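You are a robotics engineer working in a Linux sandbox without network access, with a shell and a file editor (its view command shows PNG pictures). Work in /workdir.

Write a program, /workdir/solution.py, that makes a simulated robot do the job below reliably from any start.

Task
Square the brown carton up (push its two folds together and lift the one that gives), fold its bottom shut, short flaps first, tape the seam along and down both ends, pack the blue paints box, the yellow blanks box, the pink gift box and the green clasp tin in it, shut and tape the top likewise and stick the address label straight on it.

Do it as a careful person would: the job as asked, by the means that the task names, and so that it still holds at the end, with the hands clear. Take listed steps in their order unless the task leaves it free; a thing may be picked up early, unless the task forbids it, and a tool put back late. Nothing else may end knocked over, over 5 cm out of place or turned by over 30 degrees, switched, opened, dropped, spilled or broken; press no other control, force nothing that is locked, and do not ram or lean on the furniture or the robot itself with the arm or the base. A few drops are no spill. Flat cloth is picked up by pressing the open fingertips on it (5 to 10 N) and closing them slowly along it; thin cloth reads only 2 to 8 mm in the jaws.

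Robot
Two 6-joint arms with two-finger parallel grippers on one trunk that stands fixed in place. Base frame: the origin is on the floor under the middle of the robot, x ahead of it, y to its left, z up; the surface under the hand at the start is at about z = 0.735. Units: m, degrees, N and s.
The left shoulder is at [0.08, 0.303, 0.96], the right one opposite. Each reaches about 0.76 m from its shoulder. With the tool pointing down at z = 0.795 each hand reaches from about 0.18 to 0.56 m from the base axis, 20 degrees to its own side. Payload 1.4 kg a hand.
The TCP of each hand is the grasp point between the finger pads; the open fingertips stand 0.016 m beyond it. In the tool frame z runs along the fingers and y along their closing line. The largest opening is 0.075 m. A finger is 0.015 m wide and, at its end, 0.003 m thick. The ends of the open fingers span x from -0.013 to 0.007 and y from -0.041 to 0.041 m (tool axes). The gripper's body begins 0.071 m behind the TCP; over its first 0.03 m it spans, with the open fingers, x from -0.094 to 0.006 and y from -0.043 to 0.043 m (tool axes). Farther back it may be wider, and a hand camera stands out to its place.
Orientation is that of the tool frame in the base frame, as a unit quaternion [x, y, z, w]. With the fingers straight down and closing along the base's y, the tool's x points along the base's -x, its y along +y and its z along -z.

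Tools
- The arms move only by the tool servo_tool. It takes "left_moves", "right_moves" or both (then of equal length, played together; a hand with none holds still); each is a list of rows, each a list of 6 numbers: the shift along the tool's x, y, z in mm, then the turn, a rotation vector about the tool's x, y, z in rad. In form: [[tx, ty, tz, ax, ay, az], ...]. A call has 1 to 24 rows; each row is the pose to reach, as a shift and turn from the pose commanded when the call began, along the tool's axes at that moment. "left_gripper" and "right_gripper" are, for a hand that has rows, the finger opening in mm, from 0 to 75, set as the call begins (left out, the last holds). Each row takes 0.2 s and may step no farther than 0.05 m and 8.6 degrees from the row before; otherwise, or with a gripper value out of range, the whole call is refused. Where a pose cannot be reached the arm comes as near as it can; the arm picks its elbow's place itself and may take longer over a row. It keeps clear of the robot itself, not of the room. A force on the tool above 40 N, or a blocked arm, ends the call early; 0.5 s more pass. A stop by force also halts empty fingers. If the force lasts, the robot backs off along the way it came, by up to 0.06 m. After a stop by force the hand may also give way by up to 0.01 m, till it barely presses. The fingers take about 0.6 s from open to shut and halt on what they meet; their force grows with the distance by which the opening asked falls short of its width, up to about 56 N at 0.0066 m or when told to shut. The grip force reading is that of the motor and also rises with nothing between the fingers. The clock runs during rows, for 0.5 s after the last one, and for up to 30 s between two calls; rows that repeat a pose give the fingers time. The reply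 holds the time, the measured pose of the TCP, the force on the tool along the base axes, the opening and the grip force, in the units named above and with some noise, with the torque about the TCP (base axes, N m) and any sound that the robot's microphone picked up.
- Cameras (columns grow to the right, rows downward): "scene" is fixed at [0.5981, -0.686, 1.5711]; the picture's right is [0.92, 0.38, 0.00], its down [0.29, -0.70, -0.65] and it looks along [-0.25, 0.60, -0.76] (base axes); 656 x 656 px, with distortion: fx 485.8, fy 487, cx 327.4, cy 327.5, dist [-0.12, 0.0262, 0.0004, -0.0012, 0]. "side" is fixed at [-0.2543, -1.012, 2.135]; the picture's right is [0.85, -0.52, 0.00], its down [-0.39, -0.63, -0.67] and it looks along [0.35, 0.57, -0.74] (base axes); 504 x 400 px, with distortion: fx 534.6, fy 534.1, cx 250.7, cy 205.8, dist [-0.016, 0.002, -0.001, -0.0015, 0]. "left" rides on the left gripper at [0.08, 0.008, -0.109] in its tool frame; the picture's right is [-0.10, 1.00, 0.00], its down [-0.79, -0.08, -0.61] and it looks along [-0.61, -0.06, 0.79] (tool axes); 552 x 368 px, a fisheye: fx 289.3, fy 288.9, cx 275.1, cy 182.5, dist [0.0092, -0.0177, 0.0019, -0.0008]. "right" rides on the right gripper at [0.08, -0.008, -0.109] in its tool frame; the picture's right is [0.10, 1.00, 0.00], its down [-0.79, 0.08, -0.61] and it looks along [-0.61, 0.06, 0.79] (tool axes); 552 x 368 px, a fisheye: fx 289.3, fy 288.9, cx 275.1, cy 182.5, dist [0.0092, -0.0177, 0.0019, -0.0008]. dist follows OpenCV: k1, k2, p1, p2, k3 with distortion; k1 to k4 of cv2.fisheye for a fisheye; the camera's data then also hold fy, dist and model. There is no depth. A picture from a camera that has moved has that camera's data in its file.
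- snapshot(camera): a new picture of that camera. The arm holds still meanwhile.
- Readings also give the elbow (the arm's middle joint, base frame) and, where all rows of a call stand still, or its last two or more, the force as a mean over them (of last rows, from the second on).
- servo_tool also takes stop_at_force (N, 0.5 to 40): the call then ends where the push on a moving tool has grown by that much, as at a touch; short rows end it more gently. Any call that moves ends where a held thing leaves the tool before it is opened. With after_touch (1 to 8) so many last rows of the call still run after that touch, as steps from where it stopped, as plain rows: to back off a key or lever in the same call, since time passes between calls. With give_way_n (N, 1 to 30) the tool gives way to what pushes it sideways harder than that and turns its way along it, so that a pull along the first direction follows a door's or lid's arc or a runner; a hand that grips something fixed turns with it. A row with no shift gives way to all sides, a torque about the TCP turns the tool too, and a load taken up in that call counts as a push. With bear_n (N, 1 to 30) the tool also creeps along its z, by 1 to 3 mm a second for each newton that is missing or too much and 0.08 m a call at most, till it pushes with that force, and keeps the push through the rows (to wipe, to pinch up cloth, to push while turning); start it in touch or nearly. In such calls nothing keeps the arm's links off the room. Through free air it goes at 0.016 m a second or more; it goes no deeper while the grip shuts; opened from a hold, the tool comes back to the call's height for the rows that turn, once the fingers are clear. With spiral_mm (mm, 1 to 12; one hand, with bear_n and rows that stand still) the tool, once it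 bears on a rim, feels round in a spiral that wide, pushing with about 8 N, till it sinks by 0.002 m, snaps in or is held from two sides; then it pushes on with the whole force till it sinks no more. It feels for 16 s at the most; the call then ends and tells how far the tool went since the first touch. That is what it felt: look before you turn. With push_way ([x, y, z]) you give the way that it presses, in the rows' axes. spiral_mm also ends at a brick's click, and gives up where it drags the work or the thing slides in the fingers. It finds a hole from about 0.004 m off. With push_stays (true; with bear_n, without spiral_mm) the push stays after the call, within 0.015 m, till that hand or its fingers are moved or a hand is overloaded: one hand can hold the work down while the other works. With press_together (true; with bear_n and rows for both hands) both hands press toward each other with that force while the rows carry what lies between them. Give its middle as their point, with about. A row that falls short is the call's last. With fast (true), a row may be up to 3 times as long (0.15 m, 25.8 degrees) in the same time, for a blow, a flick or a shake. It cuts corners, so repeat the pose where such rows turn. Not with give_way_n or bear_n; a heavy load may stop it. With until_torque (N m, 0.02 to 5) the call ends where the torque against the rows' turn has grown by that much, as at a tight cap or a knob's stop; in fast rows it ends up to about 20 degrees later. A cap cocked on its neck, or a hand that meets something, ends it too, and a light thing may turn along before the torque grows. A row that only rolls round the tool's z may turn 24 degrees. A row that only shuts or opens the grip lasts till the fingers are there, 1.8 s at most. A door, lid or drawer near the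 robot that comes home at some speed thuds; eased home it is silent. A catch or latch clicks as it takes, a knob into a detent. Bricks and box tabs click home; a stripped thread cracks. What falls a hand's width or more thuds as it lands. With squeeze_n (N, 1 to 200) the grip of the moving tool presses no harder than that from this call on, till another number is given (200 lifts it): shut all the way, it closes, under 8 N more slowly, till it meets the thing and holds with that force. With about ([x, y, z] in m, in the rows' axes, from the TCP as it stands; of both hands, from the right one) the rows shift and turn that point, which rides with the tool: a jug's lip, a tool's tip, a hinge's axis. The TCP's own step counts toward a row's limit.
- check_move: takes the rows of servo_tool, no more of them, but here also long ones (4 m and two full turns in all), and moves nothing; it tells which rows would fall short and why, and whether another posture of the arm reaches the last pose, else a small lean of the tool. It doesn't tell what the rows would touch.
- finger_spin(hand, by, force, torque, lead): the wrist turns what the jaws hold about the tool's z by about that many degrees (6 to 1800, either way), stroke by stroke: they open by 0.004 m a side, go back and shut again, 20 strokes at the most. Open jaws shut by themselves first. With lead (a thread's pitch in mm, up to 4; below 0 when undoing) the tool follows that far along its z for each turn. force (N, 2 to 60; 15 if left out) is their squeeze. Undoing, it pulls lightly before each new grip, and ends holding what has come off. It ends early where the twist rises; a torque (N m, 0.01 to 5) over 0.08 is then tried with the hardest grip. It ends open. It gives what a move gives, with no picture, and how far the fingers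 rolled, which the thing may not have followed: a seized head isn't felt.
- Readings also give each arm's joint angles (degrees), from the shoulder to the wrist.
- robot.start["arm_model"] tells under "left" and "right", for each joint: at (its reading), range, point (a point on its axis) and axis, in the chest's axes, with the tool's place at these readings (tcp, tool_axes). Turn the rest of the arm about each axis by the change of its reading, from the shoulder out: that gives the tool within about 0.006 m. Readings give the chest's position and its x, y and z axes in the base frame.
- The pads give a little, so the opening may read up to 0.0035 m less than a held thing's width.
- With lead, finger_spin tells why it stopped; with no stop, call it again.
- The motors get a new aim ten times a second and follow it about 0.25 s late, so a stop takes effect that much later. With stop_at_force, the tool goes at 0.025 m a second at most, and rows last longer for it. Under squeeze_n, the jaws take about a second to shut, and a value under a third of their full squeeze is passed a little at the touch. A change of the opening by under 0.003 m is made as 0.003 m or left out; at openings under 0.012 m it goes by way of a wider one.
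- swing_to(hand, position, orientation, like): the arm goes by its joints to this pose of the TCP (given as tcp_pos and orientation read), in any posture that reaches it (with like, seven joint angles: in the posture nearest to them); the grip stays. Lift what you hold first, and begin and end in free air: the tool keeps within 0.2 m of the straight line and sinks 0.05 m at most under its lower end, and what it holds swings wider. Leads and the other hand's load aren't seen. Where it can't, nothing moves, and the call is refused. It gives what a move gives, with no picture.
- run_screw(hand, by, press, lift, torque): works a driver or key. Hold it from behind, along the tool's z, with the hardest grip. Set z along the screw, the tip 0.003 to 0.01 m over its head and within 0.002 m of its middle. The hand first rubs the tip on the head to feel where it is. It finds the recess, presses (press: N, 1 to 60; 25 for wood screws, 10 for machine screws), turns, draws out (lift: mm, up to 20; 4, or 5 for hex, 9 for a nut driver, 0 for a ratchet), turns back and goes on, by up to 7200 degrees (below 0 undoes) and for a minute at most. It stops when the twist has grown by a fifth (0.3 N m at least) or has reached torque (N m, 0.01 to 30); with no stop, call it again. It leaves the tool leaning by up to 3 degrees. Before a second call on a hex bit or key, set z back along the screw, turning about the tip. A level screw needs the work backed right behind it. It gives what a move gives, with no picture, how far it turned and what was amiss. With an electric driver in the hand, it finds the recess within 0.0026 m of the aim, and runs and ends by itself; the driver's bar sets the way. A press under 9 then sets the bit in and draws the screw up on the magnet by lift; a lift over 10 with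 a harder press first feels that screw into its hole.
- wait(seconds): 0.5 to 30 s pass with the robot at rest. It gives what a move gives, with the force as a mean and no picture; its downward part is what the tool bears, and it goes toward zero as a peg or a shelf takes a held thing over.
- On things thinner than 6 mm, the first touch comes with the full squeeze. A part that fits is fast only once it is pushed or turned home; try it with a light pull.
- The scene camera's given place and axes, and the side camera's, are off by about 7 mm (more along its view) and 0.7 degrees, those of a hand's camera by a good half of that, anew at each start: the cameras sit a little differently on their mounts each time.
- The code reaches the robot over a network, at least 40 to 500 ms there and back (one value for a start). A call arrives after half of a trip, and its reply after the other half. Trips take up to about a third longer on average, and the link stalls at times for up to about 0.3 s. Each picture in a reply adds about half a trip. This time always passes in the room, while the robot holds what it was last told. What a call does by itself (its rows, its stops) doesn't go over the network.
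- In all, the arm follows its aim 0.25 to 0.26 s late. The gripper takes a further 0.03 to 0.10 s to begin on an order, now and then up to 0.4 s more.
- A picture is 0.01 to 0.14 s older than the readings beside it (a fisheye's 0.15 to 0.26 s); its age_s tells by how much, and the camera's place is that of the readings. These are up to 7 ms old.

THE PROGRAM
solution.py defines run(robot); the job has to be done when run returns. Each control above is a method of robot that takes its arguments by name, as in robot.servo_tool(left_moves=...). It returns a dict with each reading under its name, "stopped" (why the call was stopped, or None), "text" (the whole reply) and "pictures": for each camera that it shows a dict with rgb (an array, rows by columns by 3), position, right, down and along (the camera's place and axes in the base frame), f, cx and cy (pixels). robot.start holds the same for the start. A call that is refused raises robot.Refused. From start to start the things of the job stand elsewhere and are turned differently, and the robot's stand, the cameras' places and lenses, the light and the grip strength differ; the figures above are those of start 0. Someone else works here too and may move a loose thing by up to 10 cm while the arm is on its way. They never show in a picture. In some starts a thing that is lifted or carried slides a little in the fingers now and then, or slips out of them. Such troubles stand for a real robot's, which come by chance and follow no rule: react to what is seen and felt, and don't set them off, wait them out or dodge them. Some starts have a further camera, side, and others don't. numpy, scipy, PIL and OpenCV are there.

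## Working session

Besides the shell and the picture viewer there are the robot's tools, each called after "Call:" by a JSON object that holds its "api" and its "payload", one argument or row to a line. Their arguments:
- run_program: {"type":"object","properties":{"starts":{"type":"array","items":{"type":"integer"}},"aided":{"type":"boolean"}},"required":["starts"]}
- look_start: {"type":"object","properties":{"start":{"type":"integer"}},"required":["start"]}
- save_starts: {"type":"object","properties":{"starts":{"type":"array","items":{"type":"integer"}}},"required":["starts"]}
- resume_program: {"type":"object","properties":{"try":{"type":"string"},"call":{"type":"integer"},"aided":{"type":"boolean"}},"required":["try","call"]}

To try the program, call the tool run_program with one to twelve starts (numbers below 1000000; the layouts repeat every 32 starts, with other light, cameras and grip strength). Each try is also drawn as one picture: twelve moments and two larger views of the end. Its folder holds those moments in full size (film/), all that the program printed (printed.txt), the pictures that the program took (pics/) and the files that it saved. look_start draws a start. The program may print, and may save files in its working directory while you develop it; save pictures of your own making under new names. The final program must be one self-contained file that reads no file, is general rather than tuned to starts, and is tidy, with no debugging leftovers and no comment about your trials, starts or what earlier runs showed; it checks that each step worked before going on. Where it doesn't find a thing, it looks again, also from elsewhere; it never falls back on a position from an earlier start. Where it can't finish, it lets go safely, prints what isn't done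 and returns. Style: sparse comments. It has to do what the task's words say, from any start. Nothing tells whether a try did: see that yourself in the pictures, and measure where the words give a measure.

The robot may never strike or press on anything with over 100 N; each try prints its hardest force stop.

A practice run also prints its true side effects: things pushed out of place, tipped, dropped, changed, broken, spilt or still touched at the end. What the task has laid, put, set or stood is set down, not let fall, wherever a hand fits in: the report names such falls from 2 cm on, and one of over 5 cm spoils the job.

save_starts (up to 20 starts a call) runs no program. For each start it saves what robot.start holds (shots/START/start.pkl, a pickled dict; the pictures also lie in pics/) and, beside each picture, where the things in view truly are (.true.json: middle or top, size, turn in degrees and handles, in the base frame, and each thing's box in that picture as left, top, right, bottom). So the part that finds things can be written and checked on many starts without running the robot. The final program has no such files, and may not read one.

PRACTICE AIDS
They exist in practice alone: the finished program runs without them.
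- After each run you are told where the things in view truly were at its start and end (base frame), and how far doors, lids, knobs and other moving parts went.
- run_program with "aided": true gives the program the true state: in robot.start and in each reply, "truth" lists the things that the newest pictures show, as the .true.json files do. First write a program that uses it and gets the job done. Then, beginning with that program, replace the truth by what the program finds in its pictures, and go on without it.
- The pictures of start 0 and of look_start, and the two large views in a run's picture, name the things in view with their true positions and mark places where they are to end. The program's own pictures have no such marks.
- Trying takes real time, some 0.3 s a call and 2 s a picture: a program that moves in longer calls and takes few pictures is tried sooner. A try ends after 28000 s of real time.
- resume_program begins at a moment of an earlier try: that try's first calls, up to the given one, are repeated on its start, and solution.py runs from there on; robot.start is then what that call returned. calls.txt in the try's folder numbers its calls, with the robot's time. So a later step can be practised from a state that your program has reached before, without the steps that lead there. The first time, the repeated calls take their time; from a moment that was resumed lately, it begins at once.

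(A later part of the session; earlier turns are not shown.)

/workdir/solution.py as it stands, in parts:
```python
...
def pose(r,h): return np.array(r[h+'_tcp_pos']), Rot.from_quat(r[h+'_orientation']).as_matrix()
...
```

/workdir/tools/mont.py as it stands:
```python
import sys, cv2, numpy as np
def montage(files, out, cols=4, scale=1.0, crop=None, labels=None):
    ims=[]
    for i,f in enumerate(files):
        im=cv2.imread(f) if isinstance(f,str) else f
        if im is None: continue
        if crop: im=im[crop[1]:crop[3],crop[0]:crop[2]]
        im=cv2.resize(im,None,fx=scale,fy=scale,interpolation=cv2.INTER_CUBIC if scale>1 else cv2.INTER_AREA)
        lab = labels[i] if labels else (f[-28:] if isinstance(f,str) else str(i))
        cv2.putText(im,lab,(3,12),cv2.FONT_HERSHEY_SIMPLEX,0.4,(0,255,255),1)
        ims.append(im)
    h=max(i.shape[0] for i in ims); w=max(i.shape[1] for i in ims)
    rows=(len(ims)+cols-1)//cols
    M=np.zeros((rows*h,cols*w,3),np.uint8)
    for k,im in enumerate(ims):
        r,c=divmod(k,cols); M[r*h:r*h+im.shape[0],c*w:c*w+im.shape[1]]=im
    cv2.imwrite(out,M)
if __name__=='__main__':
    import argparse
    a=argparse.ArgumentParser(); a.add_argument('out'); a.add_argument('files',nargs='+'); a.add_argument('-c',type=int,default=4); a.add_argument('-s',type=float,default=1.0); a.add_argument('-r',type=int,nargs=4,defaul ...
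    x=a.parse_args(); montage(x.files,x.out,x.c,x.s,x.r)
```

View /workdir/runs/003_start10/film.png

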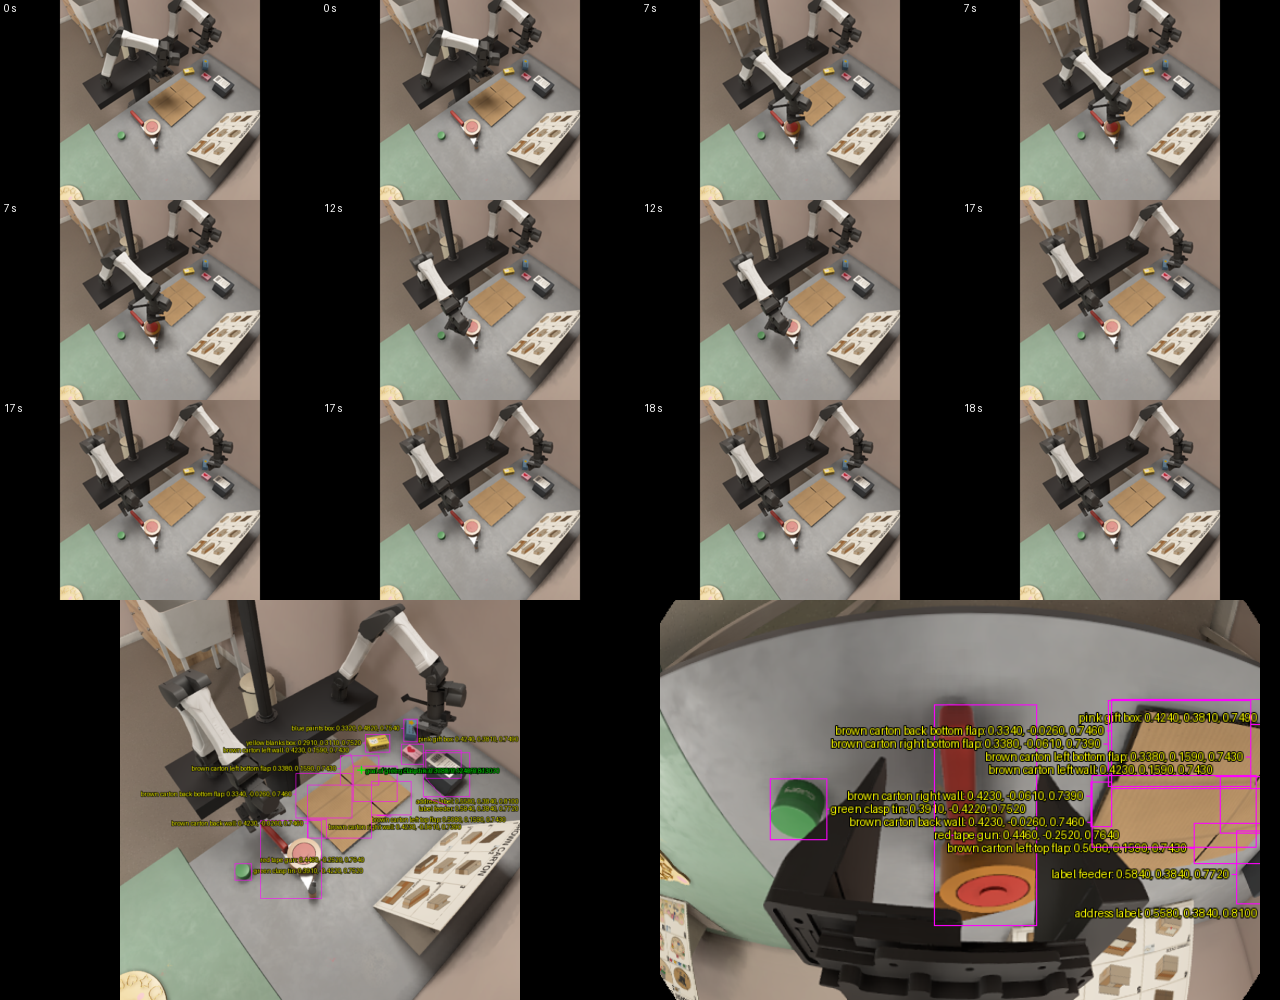

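```bash
cd /workdir; python3 tools/mont.py v/a.png runs/003_start10/pics/0{03,06,10,13,17}_right.png runs/003_start10/pics/020_left.png -c 2 -s 1.6
```

```text
(no output)
```

View /workdir/v/a.png

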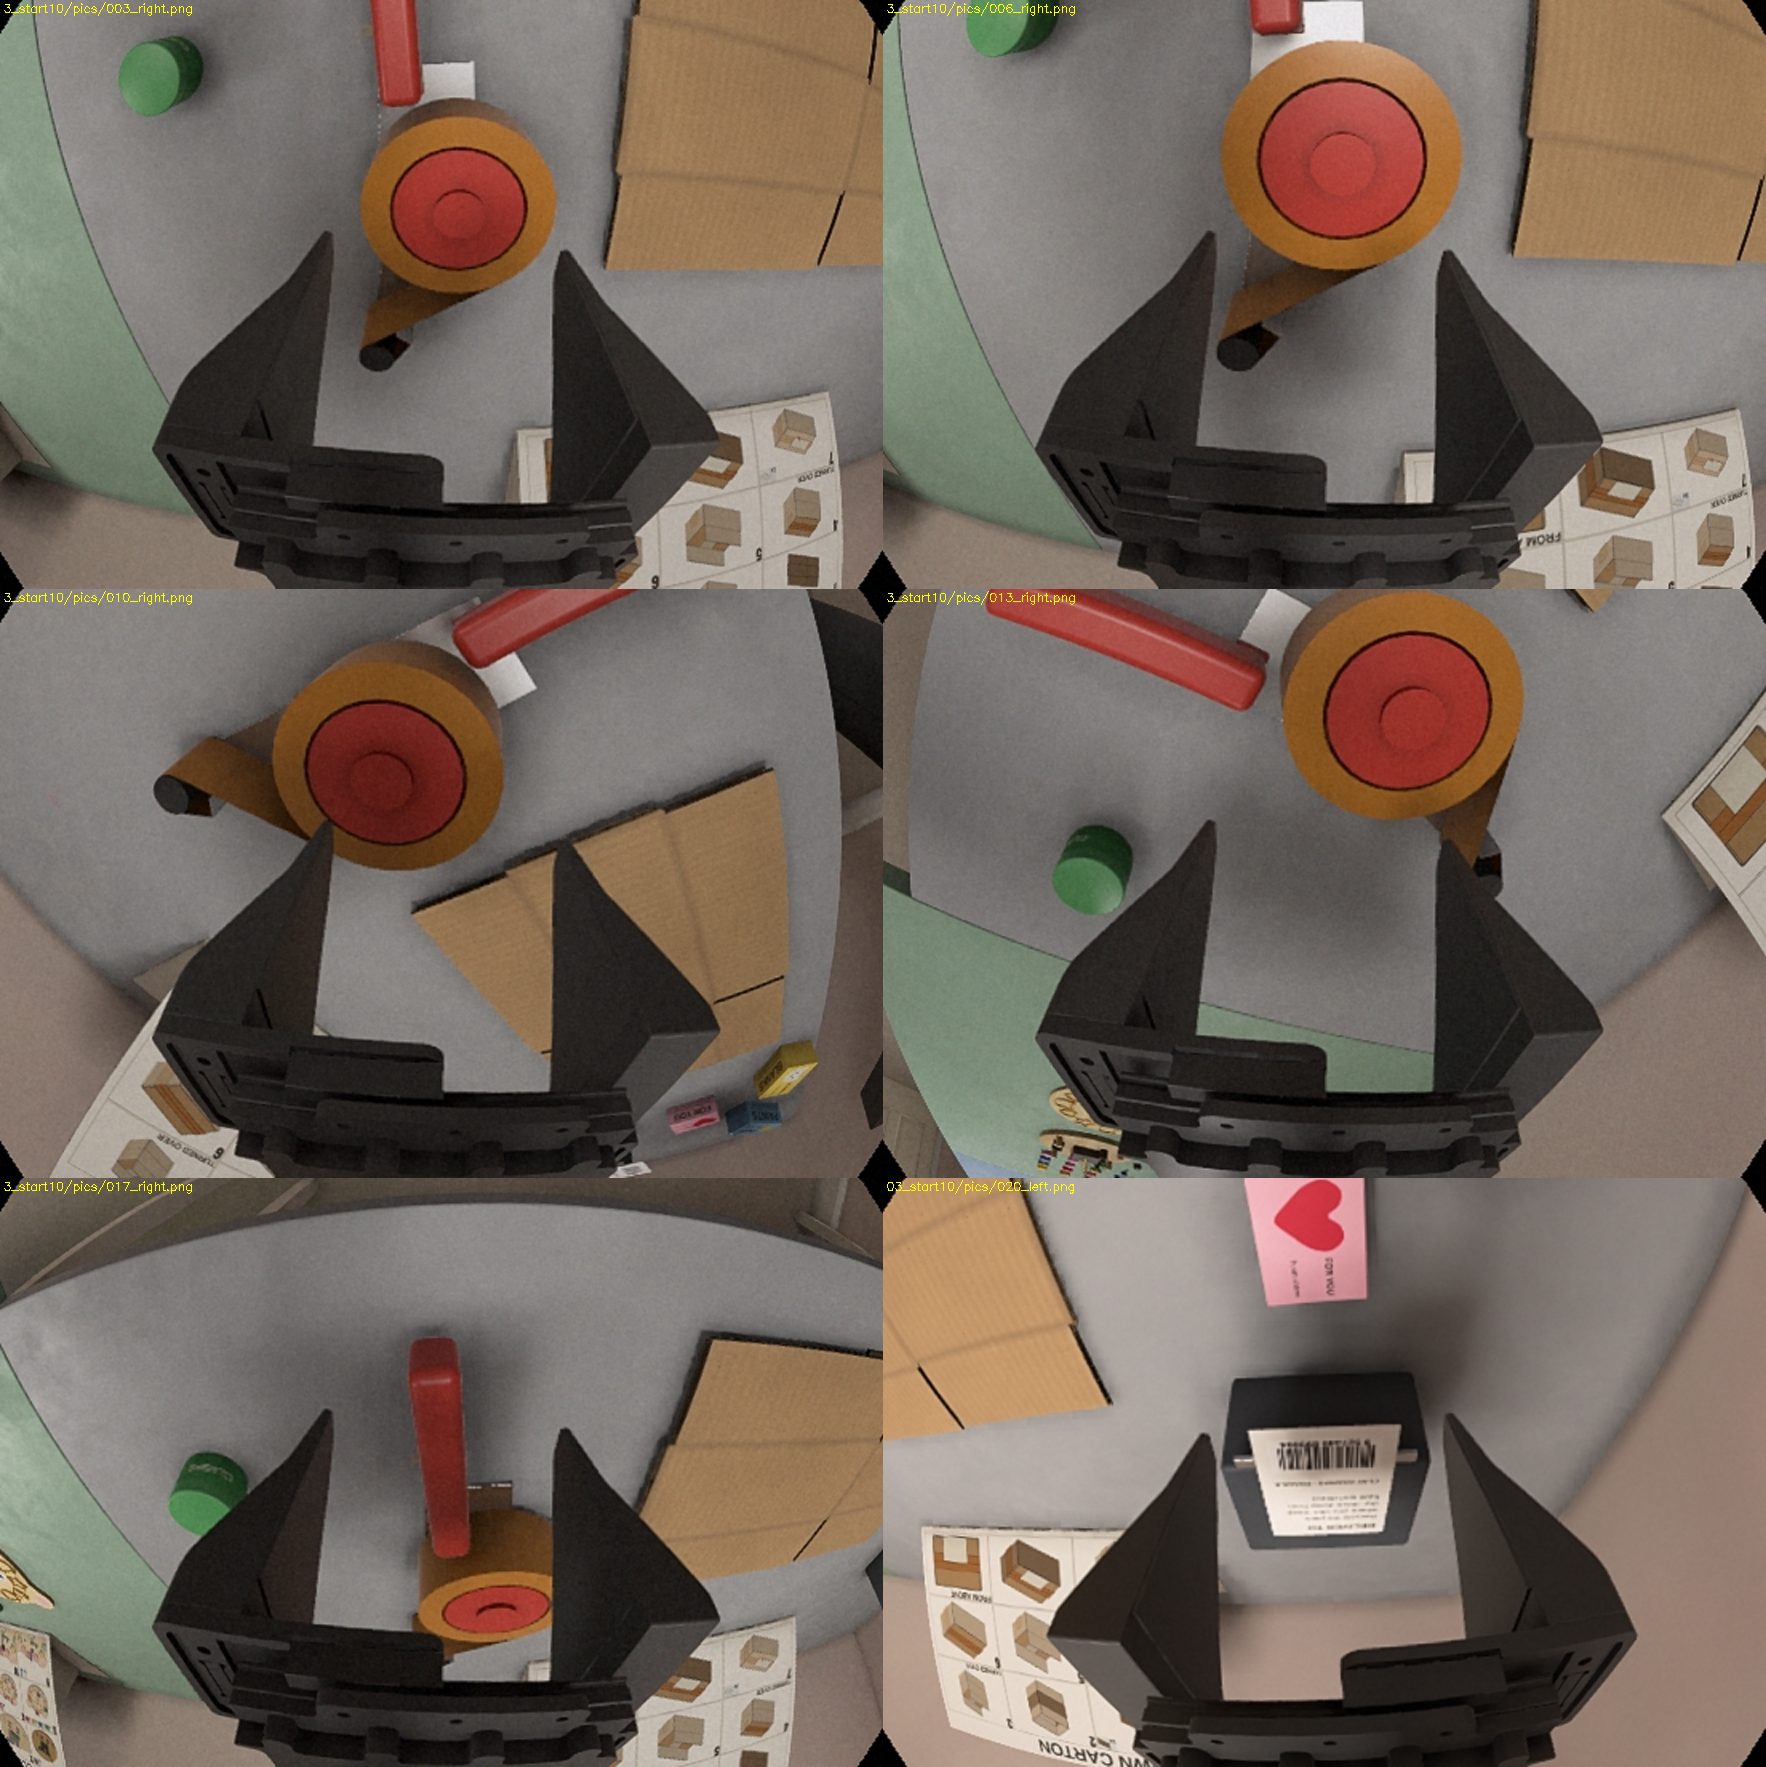

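```bash
mkdir -p /workdir/dev; cd /workdir; cat > dev/geo.py <<'E'
import numpy as np
import cv2
from scipy.spatial.transform import Rotation as Rot


def vec(*a):
    return np.array(a, float)


def unit(v):
    return np.asarray(v, float) / np.linalg.norm(v)


def frame(p=(0, 0, 0), R=None):
    T = np.eye(4)
    T[:3, 3] = p
    if R is not None:
        T[:3, :3] = R
    return T


def turn(axis, deg):
    return Rot.from_rotvec(unit(axis) * np.radians(deg)).as_matrix()


def rx(deg):
    return turn((1, 0, 0), deg)


def ry(deg):
    return turn((0, 1, 0), deg)


def rz(deg):
    return turn((0, 0, 1), deg)


def inv(T):
    return frame(-T[:3, :3].T @ T[:3, 3], T[:3, :3].T)


def at(T, p):
    return np.asarray(p, float) @ T[:3, :3].T + T[:3, 3]


def rotvec(R):
    return Rot.from_matrix(R).as_rotvec()


def twist(x):
    return frame(x[:3], Rot.from_rotvec(x[3:6]).as_matrix())


def shifted(T, d):
    return frame(T[:3, 3] + d, T[:3, :3])


def blend(A, B, s):
    w = rotvec(A[:3, :3].T @ B[:3, :3])
    return frame(A[:3, 3] * (1 - s) + B[:3, 3] * s, A[:3, :3] @ Rot.from_rotvec(w * s).as_matrix())


def apart(A, B):
    return np.linalg.norm(A[:3, 3] - B[:3, 3]), np.degrees(np.linalg.norm(rotvec(A[:3, :3].T @ B[:3, :3])))


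def wrap(deg, period=360):
    return (deg + period / 2) % period - period / 2


def heading(v):
    return np.degrees(np.arctan2(v[1], v[0]))


DOWN = np.diag([-1.0, 1.0, -1.0])


def down(yaw=0, pitch=0, roll=0):
    """Fingers down, leaned forward by pitch towards the heading yaw, then rolled."""
    return rz(yaw) @ ry(-pitch) @ DOWN @ rz(roll)


class View:
    """One picture with its lens and pose."""

    def __init__(self, pic, name=''):
        self.name, self.rgb = name, np.ascontiguousarray(pic['rgb'])
        axes = np.column_stack([pic['right'], pic['down'], pic['along']])
        self.T = frame(pic['position'], Rot.from_matrix(axes).as_matrix())
        self.f = vec(pic['f'], pic.get('fy', pic['f']))
        self.c = vec(pic['cx'], pic['cy'])
        self.k = np.array(pic.get('dist', np.zeros(5)), float)
        self.fisheye = pic.get('model') == 'fisheye'
        self.h, self.w = self.rgb.shape[:2]

    def lens(self, P):
        k = self.k
        if self.fisheye:
            r = np.hypot(P[..., 0], P[..., 1]) + 1e-12
            t = np.arctan2(r, P[..., 2])
            u = np.minimum(t, 1.4) ** 2
            s = t * (1 + u * (k[0] + u * (k[1] + u * (k[2] + u * k[3])))) / r
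            return P[..., :2] * s[..., None] * self.f + self.c
        z = np.maximum(P[..., 2], 1e-3)
        x, y = P[..., 0] / z, P[..., 1] / z
        u = np.minimum(x * x + y * y, 1.5)
        s = 1 + u * (k[0] + u * (k[1] + u * k[4]))
        xd = x * s + 2 * k[2] * x * y + k[3] * (u + 2 * x * x)
        yd = y * s + k[2] * (u + 2 * y * y) + 2 * k[3] * x * y
        return np.stack([xd, yd], -1) * self.f + self.c

    def pixel(self, P, T=None):
        return self.lens(at(inv(self.T if T is None else T), P))

    def local_ray(self, uv):
        uv = np.asarray(uv, float)
        m = (uv - self.c) / self.f
        for _ in range(12):
            if self.fisheye:
                t = np.linalg.norm(m, axis=-1, keepdims=True) + 1e-12
                d = np.concatenate([m * np.sin(t) / t, np.cos(t)], -1)
            else:
                d = np.concatenate([m, np.ones_like(m[..., :1])], -1)
            m = m + (uv - self.lens(d)) / self.f
        return d / np.linalg.norm(d, axis=-1, keepdims=True)

    def ray(self, uv):
        return self.local_ray(uv) @ self.T[:3, :3].T

    def ground(self, uv, z):
        d = self.ray(uv)
        return self.T[:3, 3] + d * ((z - self.T[2, 3]) / np.minimum(d[..., 2], -1e-3))[..., None]
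E
cat > dev/dbg.py <<'E'
import json, glob, pickle, os, numpy as np, cv2
from geo import *
def load(png):
    d=json.load(open(png[:-4]+'.json')); d['rgb']=cv2.imread(png)[:,:,::-1]
    return View(d, png)
def start(s): return pickle.load(open(f'/workdir/shots/{s}/start.pkl','rb'))
def truth(s):
    out={}
    for f in glob.glob(f'/workdir/shots/{s}/pics/000_*.true.json'):
        for t in json.load(open(f))['things']: out.setdefault(t['name'],t)
    return out
def canvas(v,s=2): return cv2.resize(v.rgb[:,:,::-1],None,fx=s,fy=s,interpolation=cv2.INTER_CUBIC)
def line(im,v,pts,col=(0,255,0),s=2,closed=False,T=None):
    pts=np.array(pts,float)
    if closed: pts=np.vstack([pts,pts[:1]])
    P=np.vstack([np.linspace(a,b,12) for a,b in zip(pts[:-1],pts[1:])])
    uv=(v.pixel(P,T)+.5)*s-.5
    cv2.polylines(im,[np.round(np.clip(uv,-5000,5000)*16).astype(np.int32)],False,col,1,cv2.LINE_AA,4)
def dots(im,uv,col=(0,0,255),s=2,r=1):
    for p in np.reshape(uv,(-1,2)): cv2.circle(im,tuple(np.round(((np.clip(p,-3000,3000)+.5)*s-.5)*16).astype(int).tolist()),r*16,col,-1,cv2.LINE_AA,4)
def mont(ims,out,cols=3,scale=1):
    ims=[cv2.resize(i,None,fx=scale,fy=scale,interpolation=cv2.INTER_AREA) if scale!=1 else i for i in ims]
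    h=max(i.shape[0] for i in ims); w=max(i.shape[1] for i in ims); rows=(len(ims)+cols-1)//cols
    M=np.zeros((rows*h,min(cols,len(ims))*w,3),np.uint8)
    for k,im in enumerate(ims):
        r,c=divmod(k,cols); M[r*h:r*h+im.shape[0],c*w:c*w+im.shape[1]]=im if im.ndim==3 else im[...,None]
    cv2.imwrite(out,M)
def text(im,t,y=14): cv2.putText(im,t,(3,y),cv2.FONT_HERSHEY_SIMPLEX,0.5,(0,255,255),1,cv2.LINE_AA)
E
cat > /tmp/t.py <<'E'
import sys; sys.path.insert(0,'/workdir/dev')
from dbg import *
ims=[]
for f in ['runs/003_start10/pics/000_right.png','runs/003_start10/pics/000_left.png','runs/003_start10/pics/010_right.png','runs/003_start10/pics/020_left.png']:
    v=load(f); im=canvas(v,1.5)
    line(im,v,[(0.297,-0.136,.748),(0.549,-0.136,.748),(0.549,0.234,.742),(0.297,0.234,.742)],closed=True,s=1.5)
    line(im,v,[(0.297,0.084,.748),(0.549,0.084,.748)],s=1.5)
    for x in (0.372,0.474): line(im,v,[(x,-0.136,.748),(x,0.084,.748)],s=1.5)
    line(im,v,[(0.501,.346,.81),(0.615,.346,.81),(0.615,.422,.81),(0.501,.422,.81)],closed=True,s=1.5)
    ims.append(im)
mont(ims,'v/a.png',2)
for s in (0,10,4):
  m=start(s)['arm_model']
  for h in m:
    P=np.array(m[h]['point']);A=np.array(m[h]['axis']);t=np.array(m[h]['tcp']);X=np.array(m[h]['tool_axes'])
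    print(h,m[h]['at'],np.linalg.norm(P[3]-P[1]).round(4),np.linalg.norm(P[4]-P[3]).round(4),(X@(P[4]-t)).round(4),(X@(P[5]-t)).round(4),(X@(P[6]-t)).round(4),P[0],np.hypot(*(P[1]-P[0])[:2]).round(4))
    u=unit(np.r_[(P[1]-P[0])[:2],0]); n=A[1]; u=np.cross(n,[0,0,1])
    a=lambda d:np.degrees(np.arctan2(d@u,d[2]))
    print('  ',heading(u),a(P[3]-P[1]),a(P[4]-P[3])-a(P[3]-P[1])-m[h]['at'][3], a(X[2])%360-a(P[4]-P[3])-m[h]['at'][4], np.degrees(np.arcsin(X[2]@n)), np.degrees(np.arctan2(X[0]@n,X[1]@n)))
E
python3 /tmp/t.py
```

```text
left [-10.04, 11.81, 0.0, 98.89, 69.31, 89.68, -10.97] 0.264 0.2522 [-0.044  -0.0004 -0.2404] [-0.0827  0.0075 -0.1664] [-0.044  -0.     -0.1311] [ 0.06    0.3    -0.0409] 0.02
   10.037851083556486 11.808899139978257 -13.774767932395974 13.770018152762802 -0.31929498905141274 10.971782968276495
right [49.83, 27.6, 0.0, 77.17, 75.03, 90.24, 48.73] 0.2641 0.2522 [-4.430e-02 -2.000e-04 -2.403e-01] [-0.0701  0.0297 -0.1662] [-0.044  0.    -0.131] [ 0.06   -0.3    -0.0409] 0.02
   49.83496866835323 27.602106830186514 -13.74989926268745 13.748232039429212 -0.23644201848536367 48.729076270380595
left [-13.88, 0.75, 0.0, 111.51, 67.92, 89.58, -15.08] 0.264 0.2523 [-0.0442 -0.0005 -0.2403] [-0.0822  0.0102 -0.1663] [-4.40e-02 -1.00e-04 -1.31e-01] [ 0.06    0.3    -0.0409] 0.02
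   13.88060544018339 0.7579615819522622 -13.765196790813064 13.751194974161194 -0.4173667755551368 15.08388056896551
right [48.33, 24.58, 0.0, 81.63, 73.56, 89.09, 47.31] 0.264 0.2522 [-0.0432  0.0008 -0.2403] [-0.0708  0.029  -0.1663] [-0.044 -0.    -0.131] [ 0.06   -0.3    -0.0409] 0.02
   48.32792154731609 24.573428074635544 -13.749616584146679 13.758850547071845 0.9080930443855407 47.30537718493145
left [-52.76, 21.41, 0.0, 86.2, 71.61, 90.59, -51.89] 0.264 0.2523 [-0.0434  0.0004 -0.2403] [-0.0684  0.0311 -0.1664] [-0.044 -0.    -0.131] [ 0.06    0.3    -0.0409] 0.02
   52.762246432473326 21.402067775549188 -13.73806377040954 13.75054190500191 0.589394890016505 51.89105775917522
right [49.31, 26.6, 0.0, 72.86, 80.27, 89.24, 48.22] 0.2639 0.2523 [-0.0433  0.0007 -0.2403] [-0.0704  0.0295 -0.1662] [-4.41e-02 -1.00e-04 -1.31e-01] [ 0.06   -0.3    -0.0409] 0.02
   49.314807912552666 26.604886047343957 -13.78355837934292 13.783782519434624 0.7641827703248513 48.22066950928077
```

View /workdir/v/a.png

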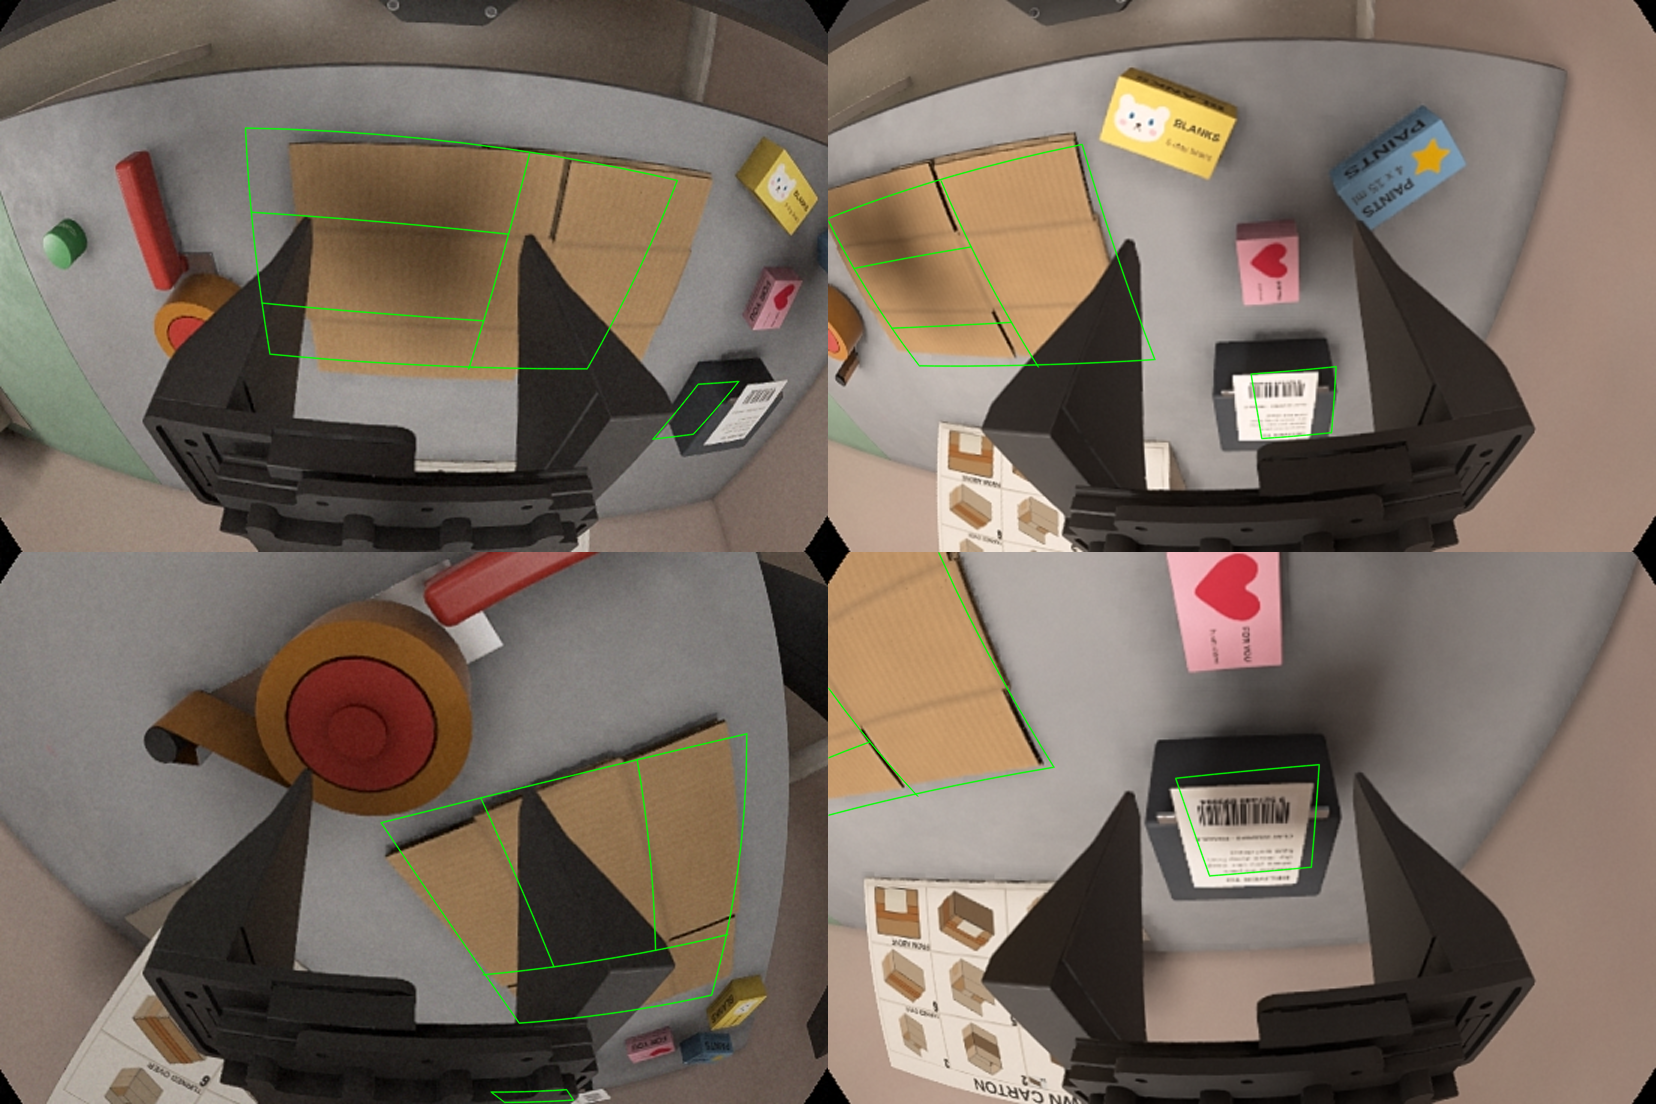

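```bash
cd /workdir; cat > dev/kin.py <<'E'
from geo import *

UPPER, FORE, CRANK, NECK = 0.264, 0.2522, 13.76, 0.074
WRIST = vec(-0.044, 0, -0.1664)
LOW, HIGH = vec(-140, -86, 4, -86, -86, -116), vec(140, 116, 173, 86, 86, 116)


def forward(side, q):
    """Tool pose and the six joint axes (point, direction) for the angles heading, shoulder, elbow, pitch, yaw, roll."""
    base = vec(0.06, 0.3 * side, 0.96)
    H = rz(q[0])
    n = H[:, 1]
    shoulder = base + 0.02 * H[:, 0]
    elbow = shoulder + UPPER * (H @ ry(q[1]))[:, 2]
    knuckle = elbow + FORE * (H @ ry(q[1] + q[2] - CRANK))[:, 2]
    N = H @ ry(q[1] + q[2] + q[3])
    wrist = knuckle + NECK * N[:, 2]
    R = N @ rx(-q[4]) @ rz(q[5])
    points = np.array([base, shoulder, elbow, knuckle, wrist, wrist])
    axes = np.array([(0, 0, 1), n, n, n, -N[:, 0], R[:, 2]])
    return frame(wrist - R @ WRIST, R), points, axes


def inverse(side, T):
    """Joint angles for a tool pose and how many degrees they stay off their ends (negative: out of reach)."""
    w = at(T, WRIST) - vec(0.06, 0.3 * side, 0.96)
    h = heading(w)
    H = rz(h)
    R, w = H.T @ T[:3, :3], H.T @ w
    pitch = np.degrees(np.arctan2(R[0, 2], R[2, 2])) % 360
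    pitch -= 360 * (pitch > 300)
    yaw = np.degrees(np.arcsin(np.clip(R[1, 2], -1, 1)))
    roll = np.degrees(np.arctan2(R[1, 0], R[1, 1]))
    a, b = w[0] - 0.02 - NECK * np.sin(np.radians(pitch)), w[2] - NECK * np.cos(np.radians(pitch))
    c = (a * a + b * b - UPPER ** 2 - FORE ** 2) / (2 * UPPER * FORE)
    bend = np.arccos(np.clip(c, -1, 1))
    shoulder = np.degrees(np.arctan2(a, b) - np.arctan2(FORE * np.sin(bend), UPPER + FORE * np.cos(bend)))
    elbow = np.degrees(bend) + CRANK
    q = vec(h, shoulder, elbow, pitch - shoulder - elbow, yaw, roll)
    room = min((q - LOW).min(), (HIGH - q).min(), (0.96 - c) * 150)
    return q, room


def joints_of(side, read):
    return vec(-side * read[0], read[1], read[3], read[4], side * (read[5] - 90), -side * read[6])


def jacobian(side, q, point=None):
    T, P, A = forward(side, q)
    return np.hstack([np.cross(A, (T[:3, 3] if point is None else point) - P), A]).T
E
cat > dev/rig0.py <<'E'
from kin import *
import pickle, os
class Rig:
    def __init__(s, robot):
        s.robot=robot; s.log=[]; s.n=0
        s.last=robot.start
        s.cmd={h:s.read(h) for h in ('left','right')}
        s.side={'left':1,'right':-1}
    def read(s,h): return frame(s.last[h+'_tcp_pos'],Rot.from_quat(s.last[h+'_orientation']).as_matrix())
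    def q(s,h): return joints_of(s.side[h],s.last[h+'_joint angles'])
    def call(s,name,**k):
        r=getattr(s.robot,name)(**k); s.n+=1
        if 'left_tcp_pos' in r: s.last=r
        s.log.append(dict(name=name,args=k,reply=r,cmd=dict(s.cmd),last={a:b for a,b in s.last.items() if a!='pictures'}))
        return r
    def play(s,paths,step=0.03,turn_step=6,**k):
        n_key=len(next(iter(paths.values()))); rows={h:[] for h in paths}; prev={h:s.cmd[h] for h in paths}
        for i in range(n_key):
            n=max(int(max(apart(prev[h],paths[h][i])[0]/step,apart(prev[h],paths[h][i])[1]/turn_step))+1 for h in paths)
            for h in paths:
                rows[h]+=[blend(prev[h],paths[h][i],(j+1)/n) for j in range(n)]; prev[h]=paths[h][i]
        N=len(next(iter(rows.values())))
        for h in rows:
            m=min(inverse(s.side[h],T)[1] for T in rows[h])
            if m<0: print('UNREACHABLE',h,m); return None
        for a in range(0,N,24):
            args={}
            for h in rows:
                D=[inv(s.cmd[h])@T for T in rows[h][a:a+24]]
                args[h+'_moves']=[np.r_[d[:3,3]*1000,rotvec(d[:3,:3])].tolist() for d in D]; s.cmd[h]=rows[h][a:a+24][-1]
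            r=s.call('servo_tool',**args,**k)
            if r['stopped'] or 'out of reach' in r['text']: print('STOP',r['stopped'],r['text']); break
        return r
    def go(s,h,T,**k): return s.play({h:[T]},**k)
    def look(s,c): return View(s.call('snapshot',camera=c)['pictures'][c],c)
    def save(s): pickle.dump(dict(start=s.robot.start,log=s.log),open('log.pkl','wb'))
E
cat > solution.py <<'E'
import sys; sys.path.insert(0,'/workdir/dev')
from rig0 import *
def run(robot):
    g=Rig(robot); rng=np.random.default_rng(5)
    t={x['name']:x for x in robot.start['truth']}
    c=np.array(t['brown carton back wall']['centre']); a=np.array(t['brown carton back wall']['axis']); c=c+0.075*np.cross(a,[0,0,1])
    print(c)
    try:
        park={h:frame((0.25,0.42*g.side[h],0.97),down(0,10)) for h in g.side}
        g.play({h:[park[h]] for h in park})
        for h in ('right','left'):
            k=0
            while k<16:
                R=rz(rng.uniform(-70,70)-g.side[h]*30)@ry(-rng.uniform(-15,55))@rx(rng.uniform(-30,30))@DOWN
                d=unit(vec(-0.45,0,0.89)); aim=c+np.r_[rng.uniform(-.06,.06,2),0]
                cam=aim-R@d*rng.uniform(0.24,0.36)
                T=frame(cam-R@vec(0.08,0,-0.109),R)
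                if T[2,3]<0.83 or inverse(g.side[h],T)[1]<5 or T[0,3]<0.24 or at(T,(-0.094,0,-0.07))[2]<0.82: continue
                if min(inverse(g.side[h],blend(g.cmd[h],T,u))[1] for u in np.linspace(0,1,12))<1: continue
                if g.go(h,T) is None: continue
                g.look(h); k+=1
                print(h,(g.q(h)-inverse(g.side[h],T)[0]).round(1),np.round(g.last[h+'_ft_force'],1),apart(forward(g.side[h],g.q(h))[0],g.read(h)))
            g.go(h,park[h])
        g.look('scene')
    finally: g.save()
E
```

```text
(no output)
```

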